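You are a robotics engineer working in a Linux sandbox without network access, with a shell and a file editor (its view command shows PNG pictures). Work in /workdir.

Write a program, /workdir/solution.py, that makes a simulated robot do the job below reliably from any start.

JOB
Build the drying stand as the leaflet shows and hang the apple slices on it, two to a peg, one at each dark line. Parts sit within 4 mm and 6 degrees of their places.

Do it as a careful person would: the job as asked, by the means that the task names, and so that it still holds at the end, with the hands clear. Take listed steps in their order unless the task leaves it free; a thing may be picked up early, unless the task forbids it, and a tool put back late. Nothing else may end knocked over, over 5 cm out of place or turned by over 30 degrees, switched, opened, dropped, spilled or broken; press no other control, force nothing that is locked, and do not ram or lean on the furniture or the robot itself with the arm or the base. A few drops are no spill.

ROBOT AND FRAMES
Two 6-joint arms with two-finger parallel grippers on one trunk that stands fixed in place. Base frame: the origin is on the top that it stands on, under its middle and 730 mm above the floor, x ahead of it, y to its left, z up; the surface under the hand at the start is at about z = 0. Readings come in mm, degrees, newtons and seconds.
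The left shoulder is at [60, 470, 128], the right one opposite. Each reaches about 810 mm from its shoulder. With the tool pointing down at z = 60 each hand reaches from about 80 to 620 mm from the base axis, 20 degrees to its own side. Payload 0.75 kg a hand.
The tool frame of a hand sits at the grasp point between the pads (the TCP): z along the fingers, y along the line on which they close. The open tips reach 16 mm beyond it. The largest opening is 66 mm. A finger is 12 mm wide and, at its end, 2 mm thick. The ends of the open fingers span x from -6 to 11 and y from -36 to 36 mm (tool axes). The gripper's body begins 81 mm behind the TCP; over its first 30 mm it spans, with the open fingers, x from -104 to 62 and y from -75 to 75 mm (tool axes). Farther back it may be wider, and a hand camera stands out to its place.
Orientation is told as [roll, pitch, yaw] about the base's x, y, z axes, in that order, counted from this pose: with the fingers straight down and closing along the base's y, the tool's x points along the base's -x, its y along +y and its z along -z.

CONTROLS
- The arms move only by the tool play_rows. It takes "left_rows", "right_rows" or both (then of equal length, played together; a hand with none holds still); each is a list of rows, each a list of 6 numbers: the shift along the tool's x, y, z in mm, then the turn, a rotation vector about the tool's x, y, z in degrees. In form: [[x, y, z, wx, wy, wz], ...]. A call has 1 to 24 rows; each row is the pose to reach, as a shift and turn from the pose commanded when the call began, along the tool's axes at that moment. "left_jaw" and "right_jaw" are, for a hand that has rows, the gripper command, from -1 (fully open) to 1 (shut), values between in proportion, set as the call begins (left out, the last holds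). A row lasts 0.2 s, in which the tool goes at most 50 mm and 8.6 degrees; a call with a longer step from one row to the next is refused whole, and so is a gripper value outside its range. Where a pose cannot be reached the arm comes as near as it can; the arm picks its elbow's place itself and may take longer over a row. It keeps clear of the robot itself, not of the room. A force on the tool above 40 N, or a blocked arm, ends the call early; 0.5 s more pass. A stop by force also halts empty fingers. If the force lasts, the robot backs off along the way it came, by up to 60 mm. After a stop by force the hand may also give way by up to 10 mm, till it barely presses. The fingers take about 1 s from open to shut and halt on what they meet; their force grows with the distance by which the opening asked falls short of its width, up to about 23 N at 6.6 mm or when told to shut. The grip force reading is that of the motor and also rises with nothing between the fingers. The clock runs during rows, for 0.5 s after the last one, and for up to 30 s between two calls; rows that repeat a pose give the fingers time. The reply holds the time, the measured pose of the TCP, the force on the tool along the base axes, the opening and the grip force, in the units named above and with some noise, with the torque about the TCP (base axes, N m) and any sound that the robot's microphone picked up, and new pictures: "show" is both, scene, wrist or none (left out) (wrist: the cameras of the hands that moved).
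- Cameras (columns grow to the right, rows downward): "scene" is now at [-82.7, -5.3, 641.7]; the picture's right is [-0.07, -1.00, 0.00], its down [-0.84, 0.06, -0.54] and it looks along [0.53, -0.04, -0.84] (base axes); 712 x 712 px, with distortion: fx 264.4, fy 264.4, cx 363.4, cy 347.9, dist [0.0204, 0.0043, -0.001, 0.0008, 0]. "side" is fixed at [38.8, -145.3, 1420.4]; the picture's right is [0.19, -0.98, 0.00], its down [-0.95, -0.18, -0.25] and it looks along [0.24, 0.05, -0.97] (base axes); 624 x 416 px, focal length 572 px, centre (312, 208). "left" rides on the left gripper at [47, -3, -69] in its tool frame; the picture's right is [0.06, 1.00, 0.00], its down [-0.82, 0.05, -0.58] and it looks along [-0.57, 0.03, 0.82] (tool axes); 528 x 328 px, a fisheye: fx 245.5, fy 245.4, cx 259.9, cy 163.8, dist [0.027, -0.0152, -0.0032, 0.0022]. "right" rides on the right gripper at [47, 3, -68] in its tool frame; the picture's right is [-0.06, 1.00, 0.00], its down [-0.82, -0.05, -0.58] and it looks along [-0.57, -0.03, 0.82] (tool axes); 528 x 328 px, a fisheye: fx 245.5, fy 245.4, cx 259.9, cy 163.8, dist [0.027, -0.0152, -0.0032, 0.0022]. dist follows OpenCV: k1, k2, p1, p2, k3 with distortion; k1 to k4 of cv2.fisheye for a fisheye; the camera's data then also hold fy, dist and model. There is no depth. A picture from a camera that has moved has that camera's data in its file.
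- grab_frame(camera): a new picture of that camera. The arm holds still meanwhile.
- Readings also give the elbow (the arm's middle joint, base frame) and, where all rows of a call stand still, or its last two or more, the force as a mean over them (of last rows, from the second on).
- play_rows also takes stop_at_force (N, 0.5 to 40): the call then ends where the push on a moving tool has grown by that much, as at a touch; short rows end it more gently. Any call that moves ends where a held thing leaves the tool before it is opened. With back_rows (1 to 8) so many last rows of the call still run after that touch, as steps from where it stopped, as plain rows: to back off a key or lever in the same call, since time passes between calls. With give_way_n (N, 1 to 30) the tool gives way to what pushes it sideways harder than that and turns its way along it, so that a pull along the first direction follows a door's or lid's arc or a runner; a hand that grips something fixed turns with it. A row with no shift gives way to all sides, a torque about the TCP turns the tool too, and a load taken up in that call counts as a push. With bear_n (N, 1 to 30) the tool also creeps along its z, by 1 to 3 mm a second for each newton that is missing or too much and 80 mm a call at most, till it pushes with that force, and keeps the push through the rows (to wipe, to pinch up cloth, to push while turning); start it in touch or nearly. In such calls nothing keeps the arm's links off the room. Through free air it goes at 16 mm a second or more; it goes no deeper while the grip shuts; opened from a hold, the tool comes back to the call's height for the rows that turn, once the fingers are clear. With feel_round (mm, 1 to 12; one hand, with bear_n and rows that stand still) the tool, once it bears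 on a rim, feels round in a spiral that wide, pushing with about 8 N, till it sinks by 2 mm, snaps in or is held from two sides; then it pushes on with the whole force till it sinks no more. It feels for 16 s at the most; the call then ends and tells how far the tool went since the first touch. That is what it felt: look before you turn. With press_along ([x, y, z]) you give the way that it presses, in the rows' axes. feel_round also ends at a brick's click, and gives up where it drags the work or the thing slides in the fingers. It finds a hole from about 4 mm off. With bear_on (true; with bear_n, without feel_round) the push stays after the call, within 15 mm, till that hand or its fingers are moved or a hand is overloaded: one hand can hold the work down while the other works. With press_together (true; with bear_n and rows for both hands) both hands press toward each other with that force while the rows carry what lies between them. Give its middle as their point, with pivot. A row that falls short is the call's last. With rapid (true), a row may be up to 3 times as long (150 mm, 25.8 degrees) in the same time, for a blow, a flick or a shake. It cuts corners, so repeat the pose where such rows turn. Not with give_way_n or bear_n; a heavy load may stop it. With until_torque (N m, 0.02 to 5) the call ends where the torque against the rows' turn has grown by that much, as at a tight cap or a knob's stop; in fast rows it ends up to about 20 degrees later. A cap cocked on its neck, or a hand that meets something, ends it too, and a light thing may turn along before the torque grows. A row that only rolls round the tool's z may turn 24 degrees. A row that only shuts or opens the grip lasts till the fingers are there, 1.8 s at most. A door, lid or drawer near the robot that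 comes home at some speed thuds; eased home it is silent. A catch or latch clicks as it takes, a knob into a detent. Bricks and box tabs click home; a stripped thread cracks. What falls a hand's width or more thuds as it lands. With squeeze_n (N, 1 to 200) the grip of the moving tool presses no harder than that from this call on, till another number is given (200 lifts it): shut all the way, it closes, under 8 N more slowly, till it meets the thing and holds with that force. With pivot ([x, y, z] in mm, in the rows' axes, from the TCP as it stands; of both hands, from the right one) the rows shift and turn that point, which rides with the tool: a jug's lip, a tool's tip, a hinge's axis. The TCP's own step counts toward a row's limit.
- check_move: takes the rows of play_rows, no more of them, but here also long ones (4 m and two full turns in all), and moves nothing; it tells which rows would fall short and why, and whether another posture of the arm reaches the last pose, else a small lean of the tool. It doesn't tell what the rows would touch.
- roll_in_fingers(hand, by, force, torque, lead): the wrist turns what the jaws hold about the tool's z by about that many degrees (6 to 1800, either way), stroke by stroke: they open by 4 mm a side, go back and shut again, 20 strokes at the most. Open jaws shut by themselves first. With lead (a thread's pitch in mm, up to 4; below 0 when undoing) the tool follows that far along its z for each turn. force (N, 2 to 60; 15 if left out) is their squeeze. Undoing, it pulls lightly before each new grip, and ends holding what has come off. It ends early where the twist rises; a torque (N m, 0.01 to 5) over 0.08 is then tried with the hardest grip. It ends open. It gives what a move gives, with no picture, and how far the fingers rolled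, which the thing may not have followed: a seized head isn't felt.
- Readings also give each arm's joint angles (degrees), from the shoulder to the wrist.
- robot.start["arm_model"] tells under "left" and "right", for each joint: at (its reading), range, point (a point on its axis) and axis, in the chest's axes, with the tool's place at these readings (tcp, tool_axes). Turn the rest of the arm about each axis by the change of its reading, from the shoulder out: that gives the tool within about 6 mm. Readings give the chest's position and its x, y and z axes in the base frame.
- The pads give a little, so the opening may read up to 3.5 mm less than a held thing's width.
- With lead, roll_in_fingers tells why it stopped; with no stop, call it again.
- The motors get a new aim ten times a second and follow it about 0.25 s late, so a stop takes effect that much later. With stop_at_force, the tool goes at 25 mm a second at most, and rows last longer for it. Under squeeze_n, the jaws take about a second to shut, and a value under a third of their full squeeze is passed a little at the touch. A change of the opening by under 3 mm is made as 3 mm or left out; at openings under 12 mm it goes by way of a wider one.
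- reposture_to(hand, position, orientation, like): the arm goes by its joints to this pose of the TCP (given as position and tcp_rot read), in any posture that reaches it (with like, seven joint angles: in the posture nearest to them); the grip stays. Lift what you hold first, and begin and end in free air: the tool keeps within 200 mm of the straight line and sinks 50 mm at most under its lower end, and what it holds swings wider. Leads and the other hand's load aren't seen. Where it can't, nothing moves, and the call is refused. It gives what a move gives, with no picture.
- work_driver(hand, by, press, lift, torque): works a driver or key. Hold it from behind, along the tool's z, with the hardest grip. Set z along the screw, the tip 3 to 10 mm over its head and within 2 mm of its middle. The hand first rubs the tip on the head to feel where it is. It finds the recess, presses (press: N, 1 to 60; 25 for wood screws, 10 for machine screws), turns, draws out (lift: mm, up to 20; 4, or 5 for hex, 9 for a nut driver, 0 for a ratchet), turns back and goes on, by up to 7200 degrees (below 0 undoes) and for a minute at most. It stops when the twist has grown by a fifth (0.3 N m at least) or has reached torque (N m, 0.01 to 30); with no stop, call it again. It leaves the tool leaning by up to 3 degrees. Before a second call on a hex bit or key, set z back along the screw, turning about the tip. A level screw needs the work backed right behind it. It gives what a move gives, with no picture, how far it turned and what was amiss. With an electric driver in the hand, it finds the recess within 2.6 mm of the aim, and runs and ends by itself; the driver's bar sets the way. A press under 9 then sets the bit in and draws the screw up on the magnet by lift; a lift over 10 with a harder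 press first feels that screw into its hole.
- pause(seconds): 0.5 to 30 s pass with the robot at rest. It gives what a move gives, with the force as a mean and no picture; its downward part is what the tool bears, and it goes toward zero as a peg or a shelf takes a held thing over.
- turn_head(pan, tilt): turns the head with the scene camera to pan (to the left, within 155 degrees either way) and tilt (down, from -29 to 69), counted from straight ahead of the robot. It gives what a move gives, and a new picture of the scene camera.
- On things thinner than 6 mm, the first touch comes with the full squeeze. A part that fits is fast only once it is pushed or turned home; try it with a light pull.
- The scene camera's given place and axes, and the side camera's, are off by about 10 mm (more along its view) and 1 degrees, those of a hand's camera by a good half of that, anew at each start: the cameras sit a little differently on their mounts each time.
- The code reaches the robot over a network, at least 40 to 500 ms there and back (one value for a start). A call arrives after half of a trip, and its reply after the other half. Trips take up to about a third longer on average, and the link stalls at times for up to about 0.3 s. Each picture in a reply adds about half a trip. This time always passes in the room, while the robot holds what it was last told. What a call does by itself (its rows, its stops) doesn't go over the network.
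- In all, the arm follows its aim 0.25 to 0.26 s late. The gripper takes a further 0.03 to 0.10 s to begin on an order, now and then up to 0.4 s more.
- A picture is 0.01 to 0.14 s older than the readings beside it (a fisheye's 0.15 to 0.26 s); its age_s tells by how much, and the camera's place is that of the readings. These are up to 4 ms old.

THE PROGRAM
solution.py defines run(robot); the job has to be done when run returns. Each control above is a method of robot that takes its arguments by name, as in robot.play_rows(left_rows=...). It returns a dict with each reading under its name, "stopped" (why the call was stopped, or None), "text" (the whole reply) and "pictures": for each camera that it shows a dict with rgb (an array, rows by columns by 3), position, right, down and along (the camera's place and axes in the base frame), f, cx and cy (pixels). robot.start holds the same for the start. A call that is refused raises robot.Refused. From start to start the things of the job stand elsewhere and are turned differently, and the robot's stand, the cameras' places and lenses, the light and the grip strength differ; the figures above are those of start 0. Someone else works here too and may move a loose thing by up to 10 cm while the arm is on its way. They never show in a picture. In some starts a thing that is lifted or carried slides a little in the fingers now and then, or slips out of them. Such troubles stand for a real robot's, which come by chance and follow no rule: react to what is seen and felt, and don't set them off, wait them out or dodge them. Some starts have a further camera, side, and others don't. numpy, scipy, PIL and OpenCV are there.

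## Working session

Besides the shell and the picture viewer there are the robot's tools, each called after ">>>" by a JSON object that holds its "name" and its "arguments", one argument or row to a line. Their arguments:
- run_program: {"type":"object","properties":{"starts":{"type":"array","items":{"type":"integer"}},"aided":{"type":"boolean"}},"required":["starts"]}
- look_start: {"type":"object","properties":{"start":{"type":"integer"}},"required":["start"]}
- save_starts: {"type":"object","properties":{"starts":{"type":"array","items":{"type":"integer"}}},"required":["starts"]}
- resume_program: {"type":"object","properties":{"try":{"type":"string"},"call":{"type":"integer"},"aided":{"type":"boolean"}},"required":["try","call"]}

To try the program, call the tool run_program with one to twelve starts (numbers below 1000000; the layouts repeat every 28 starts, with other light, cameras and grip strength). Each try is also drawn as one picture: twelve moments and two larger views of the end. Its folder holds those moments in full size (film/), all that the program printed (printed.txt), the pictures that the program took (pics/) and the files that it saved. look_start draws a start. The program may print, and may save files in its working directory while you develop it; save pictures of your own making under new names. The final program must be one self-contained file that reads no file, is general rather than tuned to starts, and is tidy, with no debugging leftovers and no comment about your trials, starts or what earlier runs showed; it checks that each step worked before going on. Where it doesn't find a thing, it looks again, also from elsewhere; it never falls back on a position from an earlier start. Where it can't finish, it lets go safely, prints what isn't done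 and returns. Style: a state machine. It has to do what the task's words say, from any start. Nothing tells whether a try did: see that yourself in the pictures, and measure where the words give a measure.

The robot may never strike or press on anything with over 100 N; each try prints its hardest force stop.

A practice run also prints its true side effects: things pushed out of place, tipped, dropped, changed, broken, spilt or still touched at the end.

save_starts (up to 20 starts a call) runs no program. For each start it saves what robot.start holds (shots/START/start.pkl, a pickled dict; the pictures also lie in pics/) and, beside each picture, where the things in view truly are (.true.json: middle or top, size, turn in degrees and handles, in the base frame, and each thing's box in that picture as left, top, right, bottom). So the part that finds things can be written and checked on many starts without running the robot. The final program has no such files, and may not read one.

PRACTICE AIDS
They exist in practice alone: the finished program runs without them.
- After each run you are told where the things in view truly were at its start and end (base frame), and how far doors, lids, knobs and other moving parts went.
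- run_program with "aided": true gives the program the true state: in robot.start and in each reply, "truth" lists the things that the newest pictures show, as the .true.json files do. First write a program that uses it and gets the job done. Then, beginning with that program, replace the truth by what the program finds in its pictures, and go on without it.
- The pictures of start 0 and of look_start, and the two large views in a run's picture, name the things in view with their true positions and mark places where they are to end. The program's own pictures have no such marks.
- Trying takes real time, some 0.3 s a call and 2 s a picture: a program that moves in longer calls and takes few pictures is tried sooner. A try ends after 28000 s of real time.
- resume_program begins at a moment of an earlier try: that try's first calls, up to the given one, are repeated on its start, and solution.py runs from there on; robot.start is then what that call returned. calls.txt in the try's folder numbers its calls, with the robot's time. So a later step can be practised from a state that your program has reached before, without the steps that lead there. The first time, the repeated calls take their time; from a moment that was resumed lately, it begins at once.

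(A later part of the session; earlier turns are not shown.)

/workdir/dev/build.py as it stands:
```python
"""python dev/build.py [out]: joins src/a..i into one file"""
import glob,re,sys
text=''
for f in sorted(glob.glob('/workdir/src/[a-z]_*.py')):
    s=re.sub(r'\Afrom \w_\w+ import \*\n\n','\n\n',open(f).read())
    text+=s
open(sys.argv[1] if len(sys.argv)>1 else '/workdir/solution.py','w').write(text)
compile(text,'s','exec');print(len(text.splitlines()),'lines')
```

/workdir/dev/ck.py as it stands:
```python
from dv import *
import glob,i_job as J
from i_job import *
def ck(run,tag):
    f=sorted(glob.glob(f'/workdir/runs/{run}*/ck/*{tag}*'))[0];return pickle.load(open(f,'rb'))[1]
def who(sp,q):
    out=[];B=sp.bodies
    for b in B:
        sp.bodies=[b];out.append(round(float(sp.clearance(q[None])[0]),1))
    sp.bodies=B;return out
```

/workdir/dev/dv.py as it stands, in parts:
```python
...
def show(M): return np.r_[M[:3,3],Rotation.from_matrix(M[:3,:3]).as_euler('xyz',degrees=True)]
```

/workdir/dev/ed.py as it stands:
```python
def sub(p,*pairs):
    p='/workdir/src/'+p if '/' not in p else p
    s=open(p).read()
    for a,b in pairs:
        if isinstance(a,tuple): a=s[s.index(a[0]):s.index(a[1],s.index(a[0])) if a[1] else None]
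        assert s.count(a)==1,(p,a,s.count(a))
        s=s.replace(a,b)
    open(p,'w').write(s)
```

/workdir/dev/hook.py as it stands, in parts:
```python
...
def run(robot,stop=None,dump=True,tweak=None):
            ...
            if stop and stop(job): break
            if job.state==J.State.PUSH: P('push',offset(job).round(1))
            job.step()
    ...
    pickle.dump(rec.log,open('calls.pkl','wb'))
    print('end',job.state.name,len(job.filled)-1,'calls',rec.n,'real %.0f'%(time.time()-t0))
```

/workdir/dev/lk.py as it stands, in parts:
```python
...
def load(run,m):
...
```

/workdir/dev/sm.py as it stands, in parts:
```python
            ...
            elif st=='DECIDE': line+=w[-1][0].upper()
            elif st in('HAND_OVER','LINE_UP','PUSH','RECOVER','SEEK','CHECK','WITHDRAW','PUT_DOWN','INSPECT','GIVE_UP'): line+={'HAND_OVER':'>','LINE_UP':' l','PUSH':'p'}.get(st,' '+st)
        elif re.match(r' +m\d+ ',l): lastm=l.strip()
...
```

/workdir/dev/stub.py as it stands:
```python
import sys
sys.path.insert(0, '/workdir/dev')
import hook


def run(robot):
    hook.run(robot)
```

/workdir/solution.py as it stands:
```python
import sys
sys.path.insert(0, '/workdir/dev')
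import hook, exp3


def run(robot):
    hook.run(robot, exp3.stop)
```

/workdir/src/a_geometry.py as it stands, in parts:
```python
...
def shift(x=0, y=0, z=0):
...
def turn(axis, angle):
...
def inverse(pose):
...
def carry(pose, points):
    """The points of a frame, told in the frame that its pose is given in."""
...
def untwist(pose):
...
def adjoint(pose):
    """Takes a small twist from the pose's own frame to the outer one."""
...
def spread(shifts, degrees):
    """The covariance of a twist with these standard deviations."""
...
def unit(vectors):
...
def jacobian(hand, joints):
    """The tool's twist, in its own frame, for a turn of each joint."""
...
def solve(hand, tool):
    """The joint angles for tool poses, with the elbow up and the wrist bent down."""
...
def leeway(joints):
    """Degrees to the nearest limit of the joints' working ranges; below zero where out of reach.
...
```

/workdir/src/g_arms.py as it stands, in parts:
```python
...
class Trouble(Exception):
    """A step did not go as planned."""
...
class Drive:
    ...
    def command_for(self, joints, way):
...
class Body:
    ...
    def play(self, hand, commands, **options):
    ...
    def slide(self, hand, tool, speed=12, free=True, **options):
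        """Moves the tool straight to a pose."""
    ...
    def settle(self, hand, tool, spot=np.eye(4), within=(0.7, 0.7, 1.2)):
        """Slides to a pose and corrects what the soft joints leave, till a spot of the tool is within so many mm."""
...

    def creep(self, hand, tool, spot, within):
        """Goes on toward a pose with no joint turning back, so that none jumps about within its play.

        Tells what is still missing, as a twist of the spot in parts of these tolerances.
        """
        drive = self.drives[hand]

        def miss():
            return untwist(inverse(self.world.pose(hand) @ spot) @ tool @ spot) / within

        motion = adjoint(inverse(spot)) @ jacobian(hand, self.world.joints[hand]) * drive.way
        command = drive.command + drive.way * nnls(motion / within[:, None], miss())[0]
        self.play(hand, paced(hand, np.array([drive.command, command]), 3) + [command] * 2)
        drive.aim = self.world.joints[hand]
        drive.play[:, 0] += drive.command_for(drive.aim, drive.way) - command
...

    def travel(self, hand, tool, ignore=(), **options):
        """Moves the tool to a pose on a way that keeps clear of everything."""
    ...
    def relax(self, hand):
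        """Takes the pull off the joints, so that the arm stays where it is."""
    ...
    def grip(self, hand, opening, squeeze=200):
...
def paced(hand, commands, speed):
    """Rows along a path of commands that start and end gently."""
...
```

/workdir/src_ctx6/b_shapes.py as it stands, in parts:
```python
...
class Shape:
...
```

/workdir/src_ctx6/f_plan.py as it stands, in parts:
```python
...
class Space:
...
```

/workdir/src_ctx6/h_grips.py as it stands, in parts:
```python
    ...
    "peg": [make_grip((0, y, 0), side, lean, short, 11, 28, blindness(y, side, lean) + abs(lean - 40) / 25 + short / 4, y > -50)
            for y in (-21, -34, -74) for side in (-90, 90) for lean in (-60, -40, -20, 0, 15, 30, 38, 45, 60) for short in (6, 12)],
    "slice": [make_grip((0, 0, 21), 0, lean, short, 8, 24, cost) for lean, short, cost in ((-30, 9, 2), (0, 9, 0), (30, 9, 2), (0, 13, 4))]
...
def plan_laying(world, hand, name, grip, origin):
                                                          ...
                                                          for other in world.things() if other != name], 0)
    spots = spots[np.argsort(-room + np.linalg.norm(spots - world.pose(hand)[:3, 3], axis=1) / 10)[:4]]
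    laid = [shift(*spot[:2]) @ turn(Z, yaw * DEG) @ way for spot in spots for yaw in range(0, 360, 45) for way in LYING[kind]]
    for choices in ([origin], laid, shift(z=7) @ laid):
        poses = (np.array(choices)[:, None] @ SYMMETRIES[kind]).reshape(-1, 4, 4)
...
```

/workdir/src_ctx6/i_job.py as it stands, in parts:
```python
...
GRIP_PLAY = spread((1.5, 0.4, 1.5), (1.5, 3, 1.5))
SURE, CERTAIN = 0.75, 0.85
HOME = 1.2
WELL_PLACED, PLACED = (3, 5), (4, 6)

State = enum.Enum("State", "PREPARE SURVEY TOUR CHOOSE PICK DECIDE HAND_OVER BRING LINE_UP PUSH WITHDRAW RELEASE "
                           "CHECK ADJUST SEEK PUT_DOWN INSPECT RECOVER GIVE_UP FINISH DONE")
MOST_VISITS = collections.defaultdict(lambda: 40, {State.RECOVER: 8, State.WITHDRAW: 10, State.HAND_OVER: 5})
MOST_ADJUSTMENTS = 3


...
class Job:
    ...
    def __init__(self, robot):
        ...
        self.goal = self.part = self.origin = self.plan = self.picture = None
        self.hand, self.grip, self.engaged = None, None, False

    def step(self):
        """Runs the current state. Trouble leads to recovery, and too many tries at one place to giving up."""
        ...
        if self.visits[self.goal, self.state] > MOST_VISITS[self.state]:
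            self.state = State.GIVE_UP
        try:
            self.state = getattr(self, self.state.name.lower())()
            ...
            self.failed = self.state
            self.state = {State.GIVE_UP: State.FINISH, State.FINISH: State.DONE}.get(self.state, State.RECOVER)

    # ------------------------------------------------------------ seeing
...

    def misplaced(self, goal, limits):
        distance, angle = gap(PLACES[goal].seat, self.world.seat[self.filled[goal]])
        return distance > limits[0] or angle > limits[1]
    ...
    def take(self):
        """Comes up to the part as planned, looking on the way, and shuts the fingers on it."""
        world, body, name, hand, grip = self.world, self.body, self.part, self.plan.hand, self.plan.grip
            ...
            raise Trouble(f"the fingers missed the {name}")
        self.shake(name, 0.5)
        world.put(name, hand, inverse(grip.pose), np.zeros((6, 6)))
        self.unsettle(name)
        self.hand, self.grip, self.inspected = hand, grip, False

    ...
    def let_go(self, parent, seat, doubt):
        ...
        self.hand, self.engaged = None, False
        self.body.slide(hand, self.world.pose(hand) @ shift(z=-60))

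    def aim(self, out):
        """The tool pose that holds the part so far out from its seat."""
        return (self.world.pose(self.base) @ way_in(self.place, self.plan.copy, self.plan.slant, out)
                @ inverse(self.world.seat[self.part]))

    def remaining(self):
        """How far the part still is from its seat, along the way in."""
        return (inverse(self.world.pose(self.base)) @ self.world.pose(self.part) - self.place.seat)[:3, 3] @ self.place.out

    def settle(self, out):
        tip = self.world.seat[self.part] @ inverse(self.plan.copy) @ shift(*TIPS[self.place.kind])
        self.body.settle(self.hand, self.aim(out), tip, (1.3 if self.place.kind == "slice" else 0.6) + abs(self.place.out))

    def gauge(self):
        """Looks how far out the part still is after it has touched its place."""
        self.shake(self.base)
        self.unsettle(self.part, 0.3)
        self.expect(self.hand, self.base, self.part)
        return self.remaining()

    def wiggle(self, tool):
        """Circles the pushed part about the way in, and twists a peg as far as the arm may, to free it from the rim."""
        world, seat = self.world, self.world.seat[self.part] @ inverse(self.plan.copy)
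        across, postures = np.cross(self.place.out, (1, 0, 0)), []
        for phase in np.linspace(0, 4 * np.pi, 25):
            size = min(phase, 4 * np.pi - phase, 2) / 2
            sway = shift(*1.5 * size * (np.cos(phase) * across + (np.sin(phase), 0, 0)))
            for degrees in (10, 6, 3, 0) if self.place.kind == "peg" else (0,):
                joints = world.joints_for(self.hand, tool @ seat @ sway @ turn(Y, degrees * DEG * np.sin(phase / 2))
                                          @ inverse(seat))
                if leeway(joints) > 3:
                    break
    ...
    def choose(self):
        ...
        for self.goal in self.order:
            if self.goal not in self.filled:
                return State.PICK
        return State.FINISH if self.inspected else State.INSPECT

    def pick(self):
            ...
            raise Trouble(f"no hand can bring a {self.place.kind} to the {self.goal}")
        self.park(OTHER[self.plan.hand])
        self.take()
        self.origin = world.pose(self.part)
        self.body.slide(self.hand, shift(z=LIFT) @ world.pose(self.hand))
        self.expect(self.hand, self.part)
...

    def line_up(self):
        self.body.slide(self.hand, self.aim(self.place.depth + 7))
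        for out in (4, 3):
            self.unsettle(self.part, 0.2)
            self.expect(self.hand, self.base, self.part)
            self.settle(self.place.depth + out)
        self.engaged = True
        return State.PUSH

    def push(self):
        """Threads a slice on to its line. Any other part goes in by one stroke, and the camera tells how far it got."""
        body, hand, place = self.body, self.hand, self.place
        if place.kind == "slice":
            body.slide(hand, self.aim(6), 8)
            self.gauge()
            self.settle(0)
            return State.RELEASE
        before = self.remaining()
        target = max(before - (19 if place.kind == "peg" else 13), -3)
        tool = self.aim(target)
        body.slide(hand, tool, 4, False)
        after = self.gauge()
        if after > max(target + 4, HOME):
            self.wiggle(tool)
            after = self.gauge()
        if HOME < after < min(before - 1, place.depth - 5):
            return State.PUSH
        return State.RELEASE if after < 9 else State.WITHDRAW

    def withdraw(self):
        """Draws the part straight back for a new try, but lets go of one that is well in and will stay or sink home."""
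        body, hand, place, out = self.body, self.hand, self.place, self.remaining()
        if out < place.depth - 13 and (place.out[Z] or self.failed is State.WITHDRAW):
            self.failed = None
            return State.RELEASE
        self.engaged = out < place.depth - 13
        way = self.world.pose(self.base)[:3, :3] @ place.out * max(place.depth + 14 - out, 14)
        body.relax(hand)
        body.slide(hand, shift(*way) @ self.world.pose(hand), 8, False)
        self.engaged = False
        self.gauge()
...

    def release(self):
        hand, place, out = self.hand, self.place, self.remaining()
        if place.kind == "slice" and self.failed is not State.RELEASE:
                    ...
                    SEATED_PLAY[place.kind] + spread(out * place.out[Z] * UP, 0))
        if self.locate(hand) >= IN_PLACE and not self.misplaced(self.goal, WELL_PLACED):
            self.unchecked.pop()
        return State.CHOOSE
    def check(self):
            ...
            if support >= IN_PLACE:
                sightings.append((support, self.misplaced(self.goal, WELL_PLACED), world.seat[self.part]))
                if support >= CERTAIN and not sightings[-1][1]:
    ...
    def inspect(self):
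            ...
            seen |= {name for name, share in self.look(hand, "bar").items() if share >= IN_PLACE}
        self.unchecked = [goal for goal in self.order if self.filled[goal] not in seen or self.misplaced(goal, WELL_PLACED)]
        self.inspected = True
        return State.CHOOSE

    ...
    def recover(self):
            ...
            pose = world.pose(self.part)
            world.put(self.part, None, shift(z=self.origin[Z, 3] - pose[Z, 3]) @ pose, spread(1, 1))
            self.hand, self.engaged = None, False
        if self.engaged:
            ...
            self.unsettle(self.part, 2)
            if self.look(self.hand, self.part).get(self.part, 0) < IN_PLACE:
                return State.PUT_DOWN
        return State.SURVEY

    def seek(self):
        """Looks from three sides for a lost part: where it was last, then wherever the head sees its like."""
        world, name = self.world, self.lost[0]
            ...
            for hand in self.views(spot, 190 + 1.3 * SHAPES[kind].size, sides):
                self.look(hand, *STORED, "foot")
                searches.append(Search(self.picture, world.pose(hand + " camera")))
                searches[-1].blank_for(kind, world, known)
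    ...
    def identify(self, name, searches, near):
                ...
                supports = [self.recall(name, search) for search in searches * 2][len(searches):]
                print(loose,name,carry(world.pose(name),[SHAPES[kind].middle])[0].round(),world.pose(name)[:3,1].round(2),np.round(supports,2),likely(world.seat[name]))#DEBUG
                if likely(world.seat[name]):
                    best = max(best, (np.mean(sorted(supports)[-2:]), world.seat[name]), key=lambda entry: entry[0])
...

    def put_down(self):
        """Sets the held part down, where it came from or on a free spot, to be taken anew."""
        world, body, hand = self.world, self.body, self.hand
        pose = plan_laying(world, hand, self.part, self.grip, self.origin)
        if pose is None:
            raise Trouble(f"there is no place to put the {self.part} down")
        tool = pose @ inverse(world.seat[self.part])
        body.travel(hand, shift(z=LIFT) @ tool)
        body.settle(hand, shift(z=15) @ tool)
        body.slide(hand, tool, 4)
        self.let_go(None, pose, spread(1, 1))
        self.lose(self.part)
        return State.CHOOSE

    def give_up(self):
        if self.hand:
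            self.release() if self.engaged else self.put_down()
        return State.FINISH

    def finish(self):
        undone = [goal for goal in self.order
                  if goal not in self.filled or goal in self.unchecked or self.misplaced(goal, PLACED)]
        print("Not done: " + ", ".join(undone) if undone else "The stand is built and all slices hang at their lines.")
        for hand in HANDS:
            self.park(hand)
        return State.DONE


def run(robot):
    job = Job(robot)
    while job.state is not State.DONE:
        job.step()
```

View /workdir/v/a.png

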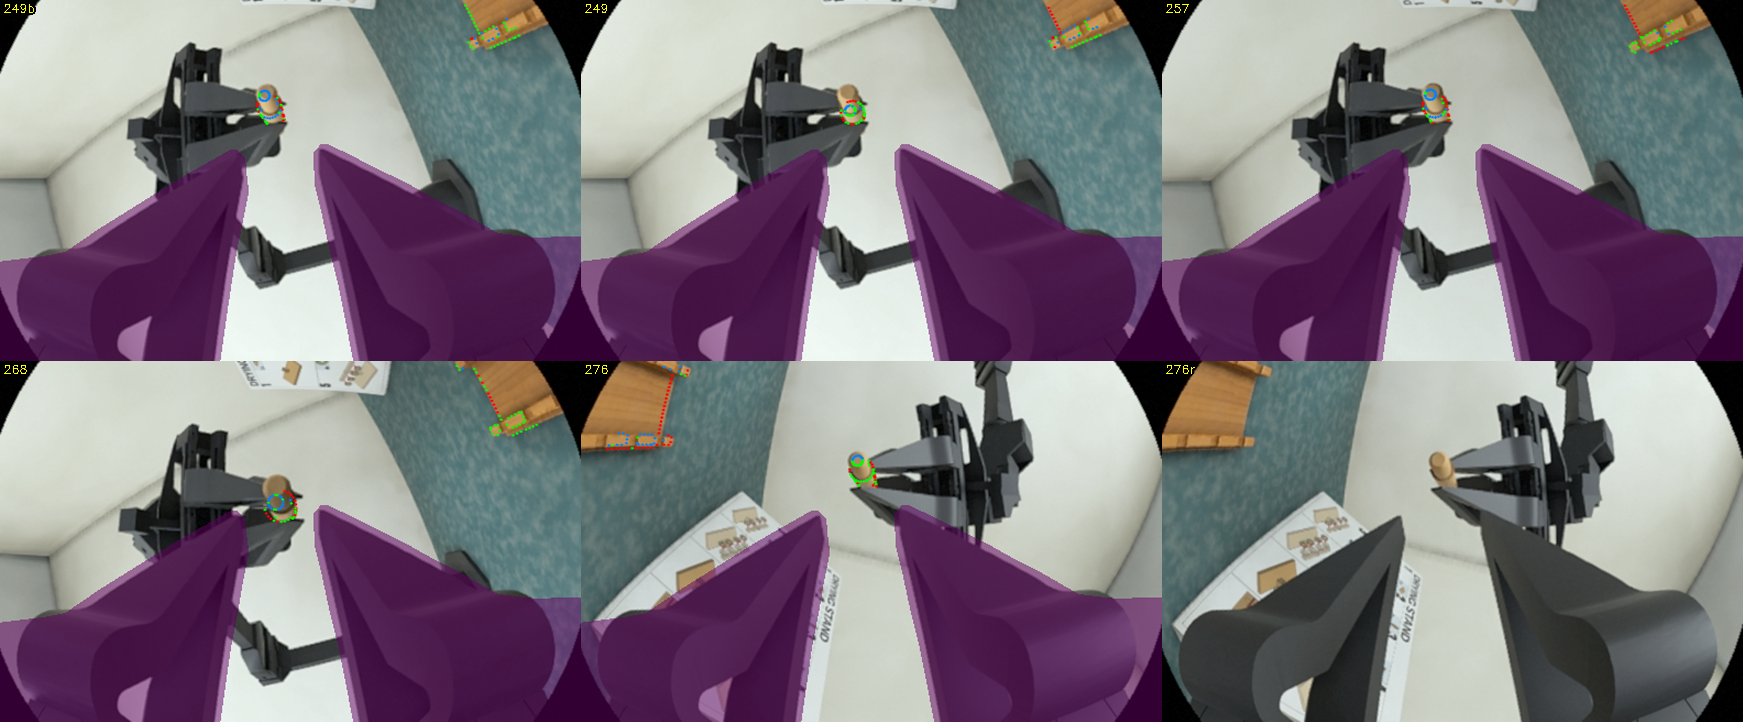

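```bash
cd /workdir/dev && cat > t60.py <<'EOF'
from ck import *
for run in ('022_start56','022_start61'):
    j=ck(run,'HAND_OVER');fs=sorted(glob.glob(f'/workdir/runs/{run}/ck/*'));print([f.split('/')[-1] for f in fs[-3:]])
    j=pickle.load(open([f for f in fs if 'HAND_OVER' in f][-1],'rb'))[1];W=j.world
    print(j.hand,show(j.grip.pose),j.grip[1:],show(j.origin))
    P=j.origin@SYMMETRIES['peg'];T=P@j.grip.pose
    sp=Space(W,j.hand,j.grip.opening,[j.part],other_arm=False);q=solve(j.hand,T);print(leeway(q).round(),sp.clearance(q).round())
    for lift in (0,7,15,25):
      ok=0
      for x in (240,300,360):
        for y in (-240,-160,0,160,240):
          for yaw in range(0,360,45):
            T=shift(x,y,lift)@turn(Z,yaw*DEG)@LYING['peg'][0]@SYMMETRIES['peg']@j.grip.pose;q=solve(j.hand,T);ok+=((leeway(q)>0)&(sp.clearance(q)>.5)).sum()
      print(lift,ok)
    print(plan_laying(W,j.hand,j.part,j.grip,j.origin))
EOF
python t60.py; cat dry.py; sed -n 1,30p ../src/e_search.py
```

```text
['0485_DECIDE_934.6.pkl', '0485_FINISH_934.6.pkl', '0485_HAND_OVER_934.6.pkl']
right [  0.19 -10.9    7.44 179.53  60.65  93.21] (11, 28, 7.0, True) [ 378.68  131.64   27.65    0.01   15.55 -100.99]
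[-12. -13. -14. -16. -18. -21. -23. -25. -27. -28. -28. -28. -28. -27. -26. -24. -24. -25. -23. -20. -16. -14. -13. -12.] [ -10.  -15.  -13.  -20.  -32.  -43.  -54.  -61.  -85. -101. -108. -107.  -99.  -83.  -62.  -37.  -34.  -28.  -24.  -23.  -19.  -19.   -5.   -3.]
0 0
7 0
15 49
25 88
None
['0298_DECIDE_734.6.pkl', '0298_FINISH_734.6.pkl', '0298_HAND_OVER_734.6.pkl']
right [  0.17 -10.99   6.16 179.52  58.59  90.09] (11, 28, 7.0, True) [388.89 208.85  27.34  -0.5    0.03 -54.89]
[-22. -18. -15. -14. -16. -18. -19. -21. -23. -24. -25. -26. -31. -36. -42. -47. -53. -59. -55. -49. -43. -37. -32. -27.] [  0.  -8. -15. -18. -20. -24. -25. -30. -31. -52. -68. -77. -79. -74. -62. -44. -22. -22. -18. -17. -11.  -2.  11.   8.]
0 0
7 0
15 54
25 62
None
from dv import *
from h_grips import *
from lay import layout
import os
def lay_world(n):
    f=f'/workdir/dev/cache{n}.pkl'
    if not os.path.exists(f):
        D=layout(n);s=pickle.load(open(f'/workdir/shots/{n}/start.pkl','rb'));p=Picture(s['pictures']['scene']);S=Search(p,p.pose);o=S.table_outline();S.keep_to(o)
        P={k:at(*D[v][0]['centre'][:2],D[v][0]['yaw'],15*(k=='bar')) for k,v in dict(foot='drying stand foot',mast='forked mast',bar='cross bar').items()}
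        P['leaflet']=S.leaflet()
        for k in('foot','leaflet','mast','bar'): S.blank(SHAPES[kind_of(k)],P[k])
        for k,v,c in(('rest','peg rest','drying peg'),('rack','slice rack','cored apple slice')):
            if v in D: P[k]=at(*D[v][0]['centre'][:2],D[v][0]['yaw'])
            else:
                M=S.find(SHAPES[k],np.eye(4))[0][1];y=D[c][0]['yaw'] if c in D else None
                C=np.array([t['centre'] for t in D.get(c,[])]);P[k]=M
                a=min((show(M)[5]+q for q in((0,180,-180) if k=='rest' else range(-270,360,90))),key=lambda a:abs(a+90));P[k]=at(*M[:2,3],a)
        pickle.dump((P,np.sort(o[:,0])[2:].mean()),open(f,'wb'))
    P,wall=pickle.load(open(f,'rb'));W=World();W.wall=wall;W.table=np.array([(-100,-700),(wall,-700),(wall,700),(-100,700.)]);C=spread(1,1)
    for k,M in P.items(): W.put(k,None,M,C)
    for i,x in enumerate(REST_SLOTS): W.put(f'peg{i}','rest',shift(x,55,27.4),C)
    for i,(x,y) in enumerate(RACK_SLOTS): W.put(f'slice{i}','rack',shift(x,y,38),C)
    for h in HANDS: W.read_joints(h,solve(h,shift(300,SHOULDER[h][1],320)@TOOL_DOWN));W.opening[h]=66
    return W
if __name__=='__main__':
  for n in map(int,sys.argv[1:]) if sys.argv[1:] else range(28):
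    W=lay_world(n);filled={'ground':'foot'};out=[];t=time.time()
    for i,k in enumerate(working_order(W.pose('foot'))):
            p=PLACES[k];names=[m for m in W.things() if kind_of(m)==p.kind and m not in filled.values()]
            names.sort(key=lambda m:np.linalg.norm(W.pose(m)[:3,3]-SHOULDER['right']))
            m=names[0];pl=plan_picking(W,m,p,W.pose(filled[p.on]))
            pp=plan_putting(W,pl.hand,m,pl.grip,p,W.pose(filled[p.on]))
            out.append('%s%s%s%.0f'%(pl.hand[0].upper(),'>'*(pp.hand!=pl.hand),'/'*(pp.slant!=0),pl.cost));W.put(m,filled[p.on],p.seat,spread(1,1));filled[k]=m
            if i%4==1: out.append('|')
    print('%2d'%n,show(W.pose('foot'))[[0,1,5]].round(),'%.0f'%W.wall,*out,'%.0fs'%(time.time()-t))
from d_world import *

# ---------------------------------------------------------------- finding things afresh

MORE_TINTS = ((BLUE, (-0.3, 0.36, 0.05)), (PEEL, (0.9, -0.15, -0.05)), (BLACK, (-0.04, 0.12, -0.12)))
FAINT_EDGE = 0.02
LABEL = [(x, y, BOARD_TOP) for x, y in ((-56, -68), (56, -68), (56, -52), (-56, -52))]
LOOKALIKES = {WOOD: (SHADE, FLESH), FLESH: (PEEL, WOOD), BLUE: (FLESH, PEEL), BROWN: (WOOD, SHADE)}


def lying(kind, *attitudes):
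    """For each attitude, the pose in which a thing rests on the table, with its middle over the origin."""
    corners = [carry(attitude, SHAPES[kind].bounds) for attitude in attitudes]
    return [shift(*-np.r_[ends.mean(0)[:2], ends[:, Z].min()]) @ attitude for ends, attitude in zip(corners, attitudes)]


UPRIGHT, ON_SIDE, ON_END = np.eye(4), turn(X, np.pi / 2), turn(Y, np.pi / 2)
LYING = {"mast": lying("mast", UPRIGHT, ON_SIDE, ON_END), "bar": lying("bar", UPRIGHT, ON_SIDE),
         "slice": lying("slice", ON_SIDE), **{kind: lying(kind, UPRIGHT) for kind in ("peg", "foot", "rest", "rack")}}
FLIPS = {kind: shift(*SHAPES[kind].middle) @ turn(X, np.array(angles)) @ shift(*-SHAPES[kind].middle)
         for kind, angles in {"mast": (0, np.pi), "peg": (0, np.pi), "bar": (0,), "slice": (0,)}.items()}


def resting(kind):
    """The ways in which a loose part may lie: on the table or on the board; a slice may also stand in the rack."""
    ways = LYING[kind] + [shift(z=BOARD_TOP) @ way for way in LYING[kind]]
    return ways + [shift(z=SLICE_RADIUS + 7)] * (kind == "slice")


class Search:
```

```bash
cd /workdir && python - <<'EOF'
import sys;sys.path.insert(0,'dev')
from ed import sub
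sub('g_arms.py',(('    def creep(self','    def travel(self'),'''    def creep(self, hand, tool, spot, within):
        """Goes on toward a pose with no joint turning back, so that none jumps about within its play.

        The errors of a spot of the tool are weighed against each other by the twist that is within bounds.
        """
        drive, joints = self.drives[hand], self.world.joints[hand]
        miss = untwist(inverse(self.world.pose(hand) @ spot) @ tool @ spot)
        motion = adjoint(inverse(spot)) @ jacobian(hand, joints) * drive.way
        step = drive.way * nnls(motion / within[:, None], miss / within)[0]
        drive.play[:, 0] += drive.command_for(joints, drive.way) - drive.command
        drive.aim, command = joints + step, drive.command + step
        self.play(hand, paced(hand, np.array([drive.command, command]), 3) + [command] * 2)

'''))
sub('h_grips.py',('(-60, -40, -20, 0, 15, 30, 38, 45, 60)','(-35, -20, 0, 15, 30, 38, 45, 60)'),
 ('for choices in ([origin], laid, shift(z=7) @ laid):','for choices in ([origin], *(shift(z=drop) @ laid for drop in (0, 7, 15, 25, 40))):'),
 ('''    spots = spots[np.argsort(-room + np.linalg.norm(spots - world.pose(hand)[:3, 3], axis=1) / 10)[:4]]''',
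  '''    spots = spots[np.argsort(abs(np.linalg.norm(spots - SHOULDER[hand], axis=1) - 400) / 4 - np.minimum(room, 150))[:5]]'''))
sub('i_job.py',
(('SURE, CERTAIN','State = enum'),'''SURE, CERTAIN = 0.75, 0.85
HOME = 1.2
STROKES = {"mast": 13, "bar": 13, "peg": 8}
# How far toward the hand's camera a part is aimed at each try, as that camera judges range least well.
AIM_OFFSETS = (0.5, 1.6, -0.4, 2.8, -1.6, 0.8, 4, -2.8)
PLACED = (4, 6)
WELL_PLACED = collections.defaultdict(lambda: (3, 5), peg=(2.2, 5))

'''),
('''MOST_VISITS = collections.defaultdict(lambda: 40, {State.RECOVER: 8, State.WITHDRAW: 10, State.HAND_OVER: 5})
''','''MOST_VISITS = collections.defaultdict(lambda: 60, {State.RECOVER: 10, State.WITHDRAW: 16, State.HAND_OVER: 8,
                                                   State.GIVE_UP: 3, State.FINISH: 2})
WAYS_OUT = {State.GIVE_UP: State.FINISH, State.FINISH: State.DONE}
'''),
('''        self.hand, self.grip, self.engaged = None, None, False

''','''        self.hand, self.grip, self.engaged, self.offset, self.stalls = None, None, False, np.zeros(3), 0

'''),
('''            self.state = State.GIVE_UP
        try:''','''            self.state = WAYS_OUT.get(self.state, State.GIVE_UP)
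            return
        try:'''),
('''{State.GIVE_UP: State.FINISH, State.FINISH: State.DONE}.get(self.state, State.RECOVER)
''','''self.state if self.state in WAYS_OUT else State.RECOVER

    def undone(self):
        return [goal for goal in self.order
                if goal not in self.filled or goal in self.unchecked or self.misplaced(goal, PLACED)]
'''),
('''    def misplaced(self, goal, limits):
''','''    def misplaced(self, goal, limits=None):
        limits = limits or WELL_PLACED[PLACES[goal].kind]
'''),
('self.hand, self.grip, self.inspected = hand, grip, False','self.hand, self.grip, self.offset, self.inspected = hand, grip, np.zeros(3), False'),
(('    def aim(self','    def wiggle'),'''    def aim(self, out):
        """The tool pose that holds the part so far out from its seat."""
        return (self.world.pose(self.base) @ shift(*self.offset) @ way_in(self.place, self.plan.copy, self.plan.slant, out)
                @ inverse(self.world.seat[self.part]))

    def from_seat(self, name):
        """Where something is from the place's seat: how far out along the way in, and its offset across that."""
        offset = (inverse(self.world.pose(self.base)) @ self.world.pose(name) - self.place.seat)[:3, 3]
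        return offset @ self.place.out, offset - self.place.out * (offset @ self.place.out)

    def tip(self):
        """The end of the held part that meets the place first, in the tool's frame and with the place's axes."""
        return self.world.seat[self.part] @ inverse(self.plan.copy) @ shift(*TIPS[self.place.kind])

    def creep(self, out):
        """Brings the part on to so far out, and tells by how much its tip is then off the way in."""
        along, tool, tip = abs(self.place.out), self.aim(out), self.tip()
        self.body.creep(self.hand, tool, tip, np.r_[0.15 + 0.85 * along, (0.7 + along) * DEG])
        return np.linalg.norm((inverse(tool @ tip) @ self.world.pose(self.hand) @ tip)[:3, 3] * (1 - along))

    def gauge(self):
        """Looks how far out the part still is after it has touched its place; once in, it keeps to the line it found."""
        self.shake(self.base)
        self.unsettle(self.part, 0.3)
        self.expect(self.hand, self.base, self.part)
        out, across = self.from_seat(self.part)
        if self.place.kind == "peg" and out < self.place.depth - 4:
            self.offset = np.clip(across, -2.5, 2.5)
        return out

'''),
('''            if self.goal not in self.filled:
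                return State.PICK
''','''            if self.goal not in self.filled:
                built = self.place.kind == "slice" and not any(PLACES[goal].kind == "slice" for goal in self.order if goal in self.filled)
                return State.INSPECT if built and not self.inspected else State.PICK
'''),
('self.origin = world.pose(self.part)\n        self.body.slide','self.body.slide'),
('''        self.park(OTHER[self.plan.hand])
        self.take()
        self.body.slide''','''        self.park(OTHER[self.plan.hand])
        self.origin = self.take()
        self.body.slide'''),
('''shuts the fingers on it."""''','''shuts the fingers on it. Tells what it sat on, and how."""'''),
('''        self.shake(name, 0.5)
        world.put(name, hand''','''        self.shake(name, 0.5)
        origin = world.parent[name], world.seat[name]
        world.put(name, hand'''),
('''np.zeros(3), False

    def holds''','''np.zeros(3), False
        return origin

    def holds'''),
(('    def line_up','    def release'),'''    def line_up(self):
        """Comes up to the place from straight ahead, so that no joint has to turn back at the last."""
        body, hand, depth = self.body, self.hand, self.place.depth
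        toward_camera = unit(self.from_seat(hand + " camera")[1])
        self.offset = toward_camera * AIM_OFFSETS[self.visits[self.goal, State.WITHDRAW] % len(AIM_OFFSETS)]
        body.slide(hand, self.aim(depth + 14))
        self.unsettle(self.part, 0.2)
        self.expect(hand, self.base, self.part)
        body.slide(hand, self.aim(depth + 7), free=False)
        self.creep(depth + 5)
        self.unsettle(self.part, 0.2)
        self.expect(hand, self.base, self.part)
        for out in (3, 2, 1):
            if self.creep(depth + out) < (1.5 if self.place.kind == "slice" else 0.7):
                break
        self.engaged, self.stalls = True, 0
        return State.THREAD if self.place.kind == "slice" else State.PUSH

    def thread(self):
        """Leads a slice along its peg to its line."""
        self.offset = np.zeros(3)
        self.body.slide(self.hand, self.aim(6), 8)
        self.gauge()
        self.body.settle(self.hand, self.aim(0), self.tip(), 1.3 + abs(self.place.out))
        return State.RELEASE

    def push(self):
        """Makes one stroke, short enough not to tip the stand, and looks how far the part got."""
        place, (before, _) = self.place, self.from_seat(self.part)
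        target = max(min(before, place.depth + 1) - STROKES[place.kind], -3)
        tool = self.aim(target)
        if before > place.depth - 1:
            self.creep(target)
        else:
            self.body.slide(self.hand, tool, 3, False)
        after, stalled = self.gauge(), max(target + 4.5, 3)
        if stalled < after < place.depth + (0.3 if place.kind == "peg" else 4):
            self.wiggle(tool)
            after = self.gauge()
        self.stalls = self.stalls + 1 if after > min(stalled, before - 1) else 0
        if after < (3 if self.stalls else HOME):
            return State.RELEASE
        if self.stalls < 2 and after < place.depth - 0.3:
            return State.PUSH
        return State.RELEASE if after < 9 else State.WITHDRAW

    def withdraw(self):
        """Draws the part straight back for a new try, but lets go of one that is well in and will stay or sink home."""
        body, hand, place, (out, _) = self.body, self.hand, self.place, self.from_seat(self.part)
        if out < place.depth - 13 and (place.out[Z] or self.failed is State.WITHDRAW):
            self.failed = None
            return State.RELEASE
        self.engaged = out < place.depth - 13
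        way = self.world.pose(self.base)[:3, :3] @ place.out * max(place.depth + 20 - out, 14)
        body.relax(hand)
        body.slide(hand, shift(*way) @ self.world.pose(hand), 5, False)
        self.engaged = False
        self.gauge()
        return State.LINE_UP

'''),
('hand, place, out = self.hand, self.place, self.remaining()','hand, place, (out, _) = self.hand, self.place, self.from_seat(self.part)'),
('not self.misplaced(self.goal, WELL_PLACED):\n            self.unchecked.pop()','not self.misplaced(self.goal):\n            self.unchecked.pop()'),
('self.misplaced(self.goal, WELL_PLACED), world','self.misplaced(self.goal), world'),
('''        self.engaged = True
        self.gauge()
        return State.PUSH
''','''        self.engaged, self.stalls = True, 0
        self.gauge()
        return State.THREAD if self.place.kind == "slice" else State.PUSH
'''),
('''        self.unchecked = [goal for goal in self.order if self.filled[goal] not in seen or self.misplaced(goal, WELL_PLACED)]
''','''        self.unchecked = [goal for goal in self.order
                          if goal in self.filled and (self.filled[goal] not in seen or self.misplaced(goal))]
'''),
('LINE_UP PUSH WITHDRAW RELEASE "\n                           "CHECK','LINE_UP THREAD PUSH WITHDRAW "\n                           "RELEASE CHECK'),
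('''            world.put(self.part, None, shift(z=self.origin[Z, 3] - pose[Z, 3]) @ pose, spread(1, 1))
''','''            height = (world.pose(self.origin[0]) @ self.origin[1])[Z, 3]
            world.put(self.part, None, shift(z=height - pose[Z, 3]) @ pose, spread(1, 1))
'''),
('''            if self.look(self.hand, self.part).get(self.part, 0) < IN_PLACE:
                return State.PUT_DOWN
''','''            if self.look(self.hand, self.part).get(self.part, 0) < IN_PLACE:
                return State.PUT_DOWN
            if self.visits[self.goal, State.RECOVER] % 3 == 0:
                self.unchecked += [self.place.on] * (self.place.on in PLACES)
                return State.PUT_DOWN
'''),
('''                self.look(hand, *STORED, "foot")
''','''                if self.look(hand, *STORED, "foot").get(name, 0) >= SURE:
                    self.lost.remove(name)
                    return State.CHOOSE
'''),
('''                print(loose,name,carry(world.pose(name),[SHAPES[kind].middle])[0].round(),world.pose(name)[:3,1].round(2),np.round(supports,2),likely(world.seat[name]))#DEBUG
''',''),
(('    def put_down',None),'''    def put_down(self):
        """Sets the held part down, where it came from or on a free spot, to be taken anew."""
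        world, body, hand, (parent, seat) = self.world, self.body, self.hand, self.origin
        home = world.pose(parent) @ seat
        pose = plan_laying(world, hand, self.part, self.grip, home)
        if pose is None:
            raise Trouble(f"there is no place to put the {self.part} down")
        parent = parent if parent in STORED and gap(pose, home)[0] < 1 else None
        seat = inverse(world.pose(parent)) @ pose

        def tool(height):
            return shift(z=height) @ world.pose(parent) @ seat @ inverse(world.seat[self.part])

        body.travel(hand, tool(LIFT))
        if parent:
            self.expect(hand, parent)
        body.settle(hand, tool(24))
        body.slide(hand, tool(0), 4)
        self.let_go(parent, seat, STORED_PLAY.get(parent, spread(1, 1)))
        self.lose(self.part)
        return State.CHOOSE

    def give_up(self):
        if self.engaged and self.withdraw() is State.RELEASE:
            self.release()
        if self.hand:
            self.put_down()
        return State.FINISH

    def finish(self):
        for hand in {*HANDS} - {self.hand}:
            self.park(hand)
        return State.DONE


def run(robot):
    job = Job(robot)
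    while job.state is not State.DONE:
        job.step()
    print("Not done: " + ", ".join(job.undone()) if job.undone() else "The stand is built and all slices hang at their lines.")
'''))
sub('/workdir/dev/hook.py',("    print('end',","    P('undone',job.undone());print('undone',job.undone(),'end',"),
 ("if job.state==J.State.PUSH: P","if job.state in(J.State.PUSH,J.State.THREAD): P"))
sub('/workdir/dev/sm.py',("'LINE_UP','PUSH','RECOVER'","'LINE_UP','PUSH','THREAD','RECOVER'"),("'PUSH':'p'}","'PUSH':'p','THREAD':'t'}"))
EOF
cd dev; (python dry.py 0 1 2 3 4 5 6 7 8 9 10 11 12 13 > d1.txt &  python dry.py 14 15 16 17 18 19 20 21 22 23 24 25 26 27 > d2.txt; wait); cat d1.txt d2.txt
```

```text
 0 [ 497. -120.  180.] 801 L>15 R1 | R17 R9 L6 L4 | R0 R/5 R0 R/3 | R0 R/8 R0 R5 | 37s
 1 [ 461. -122.  -97.] 808 R3 R1 | L3 L7 L>17 L>17 | R0 R0 R0 R0 | R0 R0 R0 R0 | 9s
 2 [ 476. -133. -176.] 687 R1 R1 | R14 R10 L5 L5 | R0 R/3 R0 R2 | R0 R/3 R0 R2 | 9s
 3 [ 479. -190.    3.] 720 R2 R1 | R5 R10 L>17 L>17 | R1 R1 R0 R0 | R0 R0 R0 R0 | 9s
 4 [ 467. -132.   -2.] 722 L17 R4 | R3 R3 R4 R7 | R0 R0 R0 R0 | R0 R0 R0 R0 | 9s
 5 [ 413. -188. -179.] 765 R2 R0 | R8 R9 L5 L4 | R0 R0 R0 R0 | R0 R0 R0 R0 | 10s
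 6 [ 444. -126.  -84.] 857 R4 R1 | L3 L7 L>17 L>17 | R0 R0 R0 R0 | R0 R0 R0 R0 | 10s
 7 [ 392. -165.  166.] 758 L>15 R0 | R8 R9 L4 L3 | R0 R0 R0 R0 | R0 R0 R0 R0 | 10s
 8 [ 533. -207. -167.] 797 R1 R2 | R11 R13 L>17 L>17 | R0 R2 R0 R0 | R0 R2 R0 R0 | 8s
 9 [ 455. -136.  -95.] 856 R4 R3 | L3 L9 L>17 L>17 | R0 R0 R0 R0 | R0 R0 R0 R0 | 10s
10 [441. -90. -94.] 834 R5 R3 | L3 L3 L>17 L>17 | R0 R0 R0 R0 | R0 R0 R0 R0 | 10s
11 [ 423. -174.  179.] 670 R2 R0 | R11 R6 L5 L4 | R0 R/3 R0 R0 | R0 R/3 R0 R0 | 10s
12 [ 315. -176.  -88.] 690 R0 R0 | L3 R4 R7 L>17 | R2 R0 R0 R0 | R0 R0 R0 R0 | 11s
13 [ 353. -129.   86.] 773 L5 R4 | L10 L12 L>17 L>18 | R0 R0 R0 R0 | R0 R0 R0 R0 | 10s
14 [ 397. -158.  104.] 759 R7 R0 | L5 L13 L>18 L>18 | R0 R1 R0 R1 | R0 R1 R0 R1 | 37s
15 [ 552. -181. -173.] 842 R2 R1 | R17 R13 L>17 L12 | R0 R/6 R0 R2 | R0 R/8 R0 R2 | 7s
16 [342. -53.   0.] 628 L7 L4 | L>17 L16 L13 L15 | R0 R0 R0 R0 | R0 R1 R0 R0 | 10s
17 [ 363. -134.  -96.] 754 L6 R0 | L3 L4 R10 L>17 | R0 R0 R0 R0 | R0 R0 R0 R0 | 11s
18 [ 460. -133.  -90.] 831 R4 R1 | L3 R9 L>17 L>17 | R0 R0 R0 R0 | R0 R0 R0 R0 | 10s
19 [ 528. -124.   -2.] 756 L>17 R4 | R4 R7 R10 R13 | R0 R7 R0 R2 | R0 R1 R0 R0 | 8s
20 [ 392. -114.   96.] 809 R0 R0 | L6 L12 L>18 L>18 | R0 R2 R0 R2 | R0 R2 R0 R2 | 10s
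21 [ 441. -151.  -87.] 822 R2 R2 | L3 R10 R12 L>17 | R0 R0 R0 R0 | R0 R0 R0 R0 | 10s
22 [ 434. -222.    8.] 732 R15 R0 | R5 R6 R12 L>17 | R1 R0 R0 R0 | R0 R0 R0 R0 | 9s
23 [ 403. -136.   87.] 746 R0 R2 | L9 R9 L>17 L>18 | R0 R0 R0 R0 | R0 R0 R0 R0 | 9s
24 [ 429. -169.  174.] 674 R1 R0 | R17 R9 L5 L4 | R1 R/3 R0 R0 | R0 R/3 R0 R0 | 10s
25 [ 568. -225. -171.] 852 R2 R3 | R12 R8 R11 L>17 | R0 R/4 R0 R2 | R0 R/5 R0 R2 | 8s
26 [ 558. -209. -163.] 836 R2 R3 | R10 R7 R12 L>17 | R0 R/4 R0 R1 | R0 R/4 R0 R1 | 8s
27 [307. -44. -90.] 705 L3 R1 | L4 L7 L9 L12 | R0 R0 R0 R0 | R0 R0 R0 R0 | 12s
```

```bash
cd /workdir && python - <<'EOF'
import sys;sys.path.insert(0,'dev')
from ed import sub
sub('i_job.py',('''                built = self.place.kind == "slice" and not any(PLACES[goal].kind == "slice" for goal in self.order if goal in self.filled)
                return State.INSPECT if built and not self.inspected else State.PICK
''','''                first_slice = self.place.kind == "slice" and "slice" not in map(kind_of, self.filled.values())
                return State.INSPECT if first_slice and not self.inspected else State.PICK
'''),('if before > place.depth - 1:','if before > place.depth - 1 and not self.stalls:'))
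EOF
cp dev/stub.py solution.py; python -c "import solution"; python -m pyflakes --version 2>/dev/null
```

```text
(no output)
```

>>> {"name": "run_program", "arguments": {
  "starts": [58,61]
}}

```text
start 58: the program ran to its end; ended at 1102 s after 527 calls; force stops 0; side effects: none; picture: runs/025_start58/film.png
truly, at the start (base frame, mm): drying stand foot middle [476.0, -133.0, 29.0], turned -176.0 degrees; forked mast middle [125.0, -63.0, 73.0], turned -44.0 degrees; cross bar middle [111.0, -272.0, 15.0], turned -39.0 degrees; drying peg middle [346.0, 179.0, 27.0], turned -123.0 degrees; cored apple slice middle [310.0, -298.0, 38.0], turned -107.0 degrees; cored apple slice middle [287.0, -375.0, 38.0], turned -107.0 degrees; drying peg middle [322.0, 142.0, 27.0], turned -123.0 degrees; cored apple slice middle [352.0, -311.0, 38.0], turned -107.0 degrees; cored apple slice middle [329.0, -388.0, 38.0], turned -107.0 degrees; drying peg middle [300.0, 108.0, 27.0], turned -123.0 degrees; cored apple slice middle [394.0, -324.0, 38.0], turned -107.0 degrees; cored apple slice middle [371.0, -401.0, 38.0], turned -107.0 degrees; drying peg middle [278.0, 73.0, 27.0], turned -123.0 degrees; cored apple slice middle [436.0, -337.0, 38.0], turned -107.0 degrees; cored apple slice middle [413.0, -414.0, 38.0], turned -107.0 degrees; peg rest middle [303.0, 130.0, 14.0], turned -123.0 degrees
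truly, at the end (base frame, mm): drying stand foot middle [476.0, -133.0, 29.0], turned -176.0 degrees; forked mast middle [479.0, -186.0, 97.0], turned -176.0 degrees; cross bar middle [479.0, -185.0, 155.0], turned 4.0 degrees; drying peg middle [351.0, -136.0, 148.0], turned -173.0 degrees; cored apple slice middle [353.0, -145.0, 143.0], turned 8.0 degrees; cored apple slice middle [430.0, -141.0, 143.0], turned 10.0 degrees; drying peg middle [430.0, -131.0, 148.0], turned -144.0 degrees; cored apple slice middle [427.0, -95.0, 138.0], turned -174.0 degrees; cored apple slice middle [602.0, -128.0, 143.0], turned 17.0 degrees; drying peg middle [520.0, -125.0, 148.0], turned -175.0 degrees; cored apple slice middle [348.0, -100.0, 138.0], turned -179.0 degrees; cored apple slice middle [521.0, -134.0, 143.0], turned 14.0 degrees; drying peg middle [601.0, -120.0, 148.0], turned -176.0 degrees; cored apple slice middle [518.0, -89.0, 138.0], turned 14.0 degrees; cored apple slice middle [598.0, -85.0, 138.0], turned 6.0 degrees; slice rack middle [361.0, -356.0, 12.0], turned -107.0 degrees
undone [] end DONE 14 calls 527 real 1197

start 61: the program ran to its end; ended at 1102 s after 488 calls; force stops 0; side effects: none; picture: runs/025_start61/film.png
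truly, at the start (base frame, mm): drying stand foot middle [413.0, -188.0, 29.0], turned -179.0 degrees; forked mast middle [309.0, 42.0, 73.0], turned -89.0 degrees; cross bar middle [175.0, -134.0, 15.0], turned -75.0 degrees; drying peg middle [312.0, 245.0, 27.0], turned -55.0 degrees; cored apple slice middle [237.0, -429.0, 38.0], turned -53.0 degrees; cored apple slice middle [285.0, -494.0, 38.0], turned -53.0 degrees; drying peg middle [336.0, 209.0, 27.0], turned -55.0 degrees; cored apple slice middle [273.0, -403.0, 38.0], turned -53.0 degrees; cored apple slice middle [320.0, -467.0, 38.0], turned -53.0 degrees; drying peg middle [360.0, 176.0, 27.0], turned -55.0 degrees; cored apple slice middle [308.0, -377.0, 38.0], turned -53.0 degrees; cored apple slice middle [356.0, -441.0, 38.0], turned -53.0 degrees; drying peg middle [383.0, 142.0, 27.0], turned -55.0 degrees; cored apple slice middle [343.0, -350.0, 38.0], turned -53.0 degrees; cored apple slice middle [391.0, -414.0, 38.0], turned -53.0 degrees; peg rest middle [340.0, 187.0, 14.0], turned -55.0 degrees
truly, at the end (base frame, mm): drying stand foot middle [413.0, -188.0, 29.0], turned -179.0 degrees; forked mast middle [413.0, -241.0, 97.0], turned -179.0 degrees; cross bar middle [413.0, -239.0, 155.0], turned 1.0 degrees; drying peg middle [287.0, -184.0, 148.0], turned -148.0 degrees; cored apple slice middle [366.0, -194.0, 143.0], turned 175.0 degrees; cored apple slice middle [287.0, -194.0, 143.0], turned 176.0 degrees; drying peg middle [366.0, -183.0, 148.0], turned -27.0 degrees; cored apple slice middle [535.0, -189.0, 143.0], turned 27.0 degrees; cored apple slice middle [458.0, -192.0, 143.0], turned -179.0 degrees; drying peg middle [459.0, -181.0, 148.0], turned -149.0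 degrees; cored apple slice middle [365.0, -147.0, 138.0], turned -178.0 degrees; cored apple slice middle [535.0, -143.0, 138.0], turned 24.0 degrees; drying peg middle [536.0, -180.0, 148.0], turned -173.0 degrees; cored apple slice middle [287.0, -147.0, 138.0], turned -178.0 degrees; cored apple slice middle [459.0, -145.0, 138.0], turned -178.0 degrees; slice rack middle [313.0, -422.0, 12.0], turned -53.0 degrees
undone [] end DONE 14 calls 488 real 1190
```

```bash
cd /workdir && python dev/sm.py 025 | cut -c1-260
```

```text
# 025_start58

c23 s R lp23,p11,p-0, [-0. -0. -1. 0.1 -0.5 0.2]
c55 f 
   !! Trouble in PICK: the bar is not where it should be <m78 c59 r bar:0.00>
    RECOVER SEEK
c73 f R lp18,p4,p-0, [-0.1 -0.4 0. -0. 0.4 -0.1]
c105 h1 R lp17,p15,10,p4,p1,p1, [ 0. -1. -0. 1.1 0. 0.1]
c144 h2 R lp16,p9,p2,p0, [-0.2 -0.5 0.1 1.5 0. -1.6]
c177 h3 L lp22,16,p8,p1, [ 0. -1.3 -0.1 0.6 -0. -1. ]
c216 h4 L lp16,p8,p1, [ 0.1 -1. -0. 1.5 -0. 1. ] INSPECT
c256 i3 R lt4, [ 0.1 0.7 -0.2 0.1 0. -0.3]
c287 i1 R lt7, [ 0.2 -0.4 -0.3 0.9 0. -0.9]
c316 i4 R lt6, unseen<m287 c347 r s0:0.00> CHECK [-0.7 0.3 -0. 0.1 0. -0.3] [-0.7 0.4 -0.4 0.4 -0. -0.5] [-0.8 0.4 -0.3 0.1 0. -0.2]
c354 i2 R lt4, [ 0. -0.9 -0.1 0. 0. 0.5]
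c384 o3 R lt5, [-0.1 0.4 -0. -1.5 0. 0.1]
c417 o1 R lt4, [ 0.5 0.2 -0.3 -1.8 0. -0.5]
c448 o4 R lt6, [ 0.9 1.4 0. 0.3 -0. -0.2]
c481 o2 R lt6, [ 0.1 0.4 -0.2 -0.9 0. 1.1] INSPECT CHECK [-0.2 -1. 0. 2.8 -0. -0.6] [ 0.1 -1. -0.1 2.7 -0. -0.4] [-0.1 -0.9 -0.1 2.2 -0. -0.2]
   !! undone []
   
# 025_start61

c23 s R lp23,p12,p0, [ 0.1 -0. -0.7 0.1 -0.1 0.4]
c55 f R lp18,p7,p0, [-0.1 0.2 -0.2 -0.5 0.1 -0.4]
c88 h1 R lp17,p9,p2,p1, [ 0. -1.2 -0. 1.5 -0. -0.2]
c122 h2 L lp16,p8,p2,p1, [ 0. -1.7 -0.1 0.5 -0. -1.7]
c159 h3 L lp16,p8,p1, [ 0. -1.2 -0. 1.5 -0. -0.8]
c193 h4 L lp21,13,p6,p1,p1, [ 0.1 -1.4 -0. 1.8 -0. 0.6] INSPECT
c238 i3 R lt7, [ 0.2 1. -0. 0.1 0. -0.3]
c268 i1 R lt6, [ 0.6 -0.8 -0.5 -0.3 0. 1.6]
c298 i4 R lt7, [ 0.7 0.9 -0. 0.6 0. -0.2]
c328 i2 R lt6, [-0.4 0.4 -0. -0.9 -0. -0.1]
c359 o3 R lt6, [-0.1 0. -0.1 -1. 0. -0.2]
c390 o1 R lt6, [-0. -0.5 -0.1 -0.4 0. 0.5]
c420 o4 R lt6, [-0.2 -1.2 -0.1 -0.8 0. 0.7]
c450 o2 R lt7, [ 0.1 0.6 -0.1 -0.6 -0. 0.5] INSPECT
   !! undone []
   
```

View /workdir/runs/025_start58/film.png

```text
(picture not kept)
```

```bash
cd /workdir && python dev/build.py && grep -n "DEBUG\|from [a-i]_" solution.py; python -c "import solution"
```

```text
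2166 lines
```

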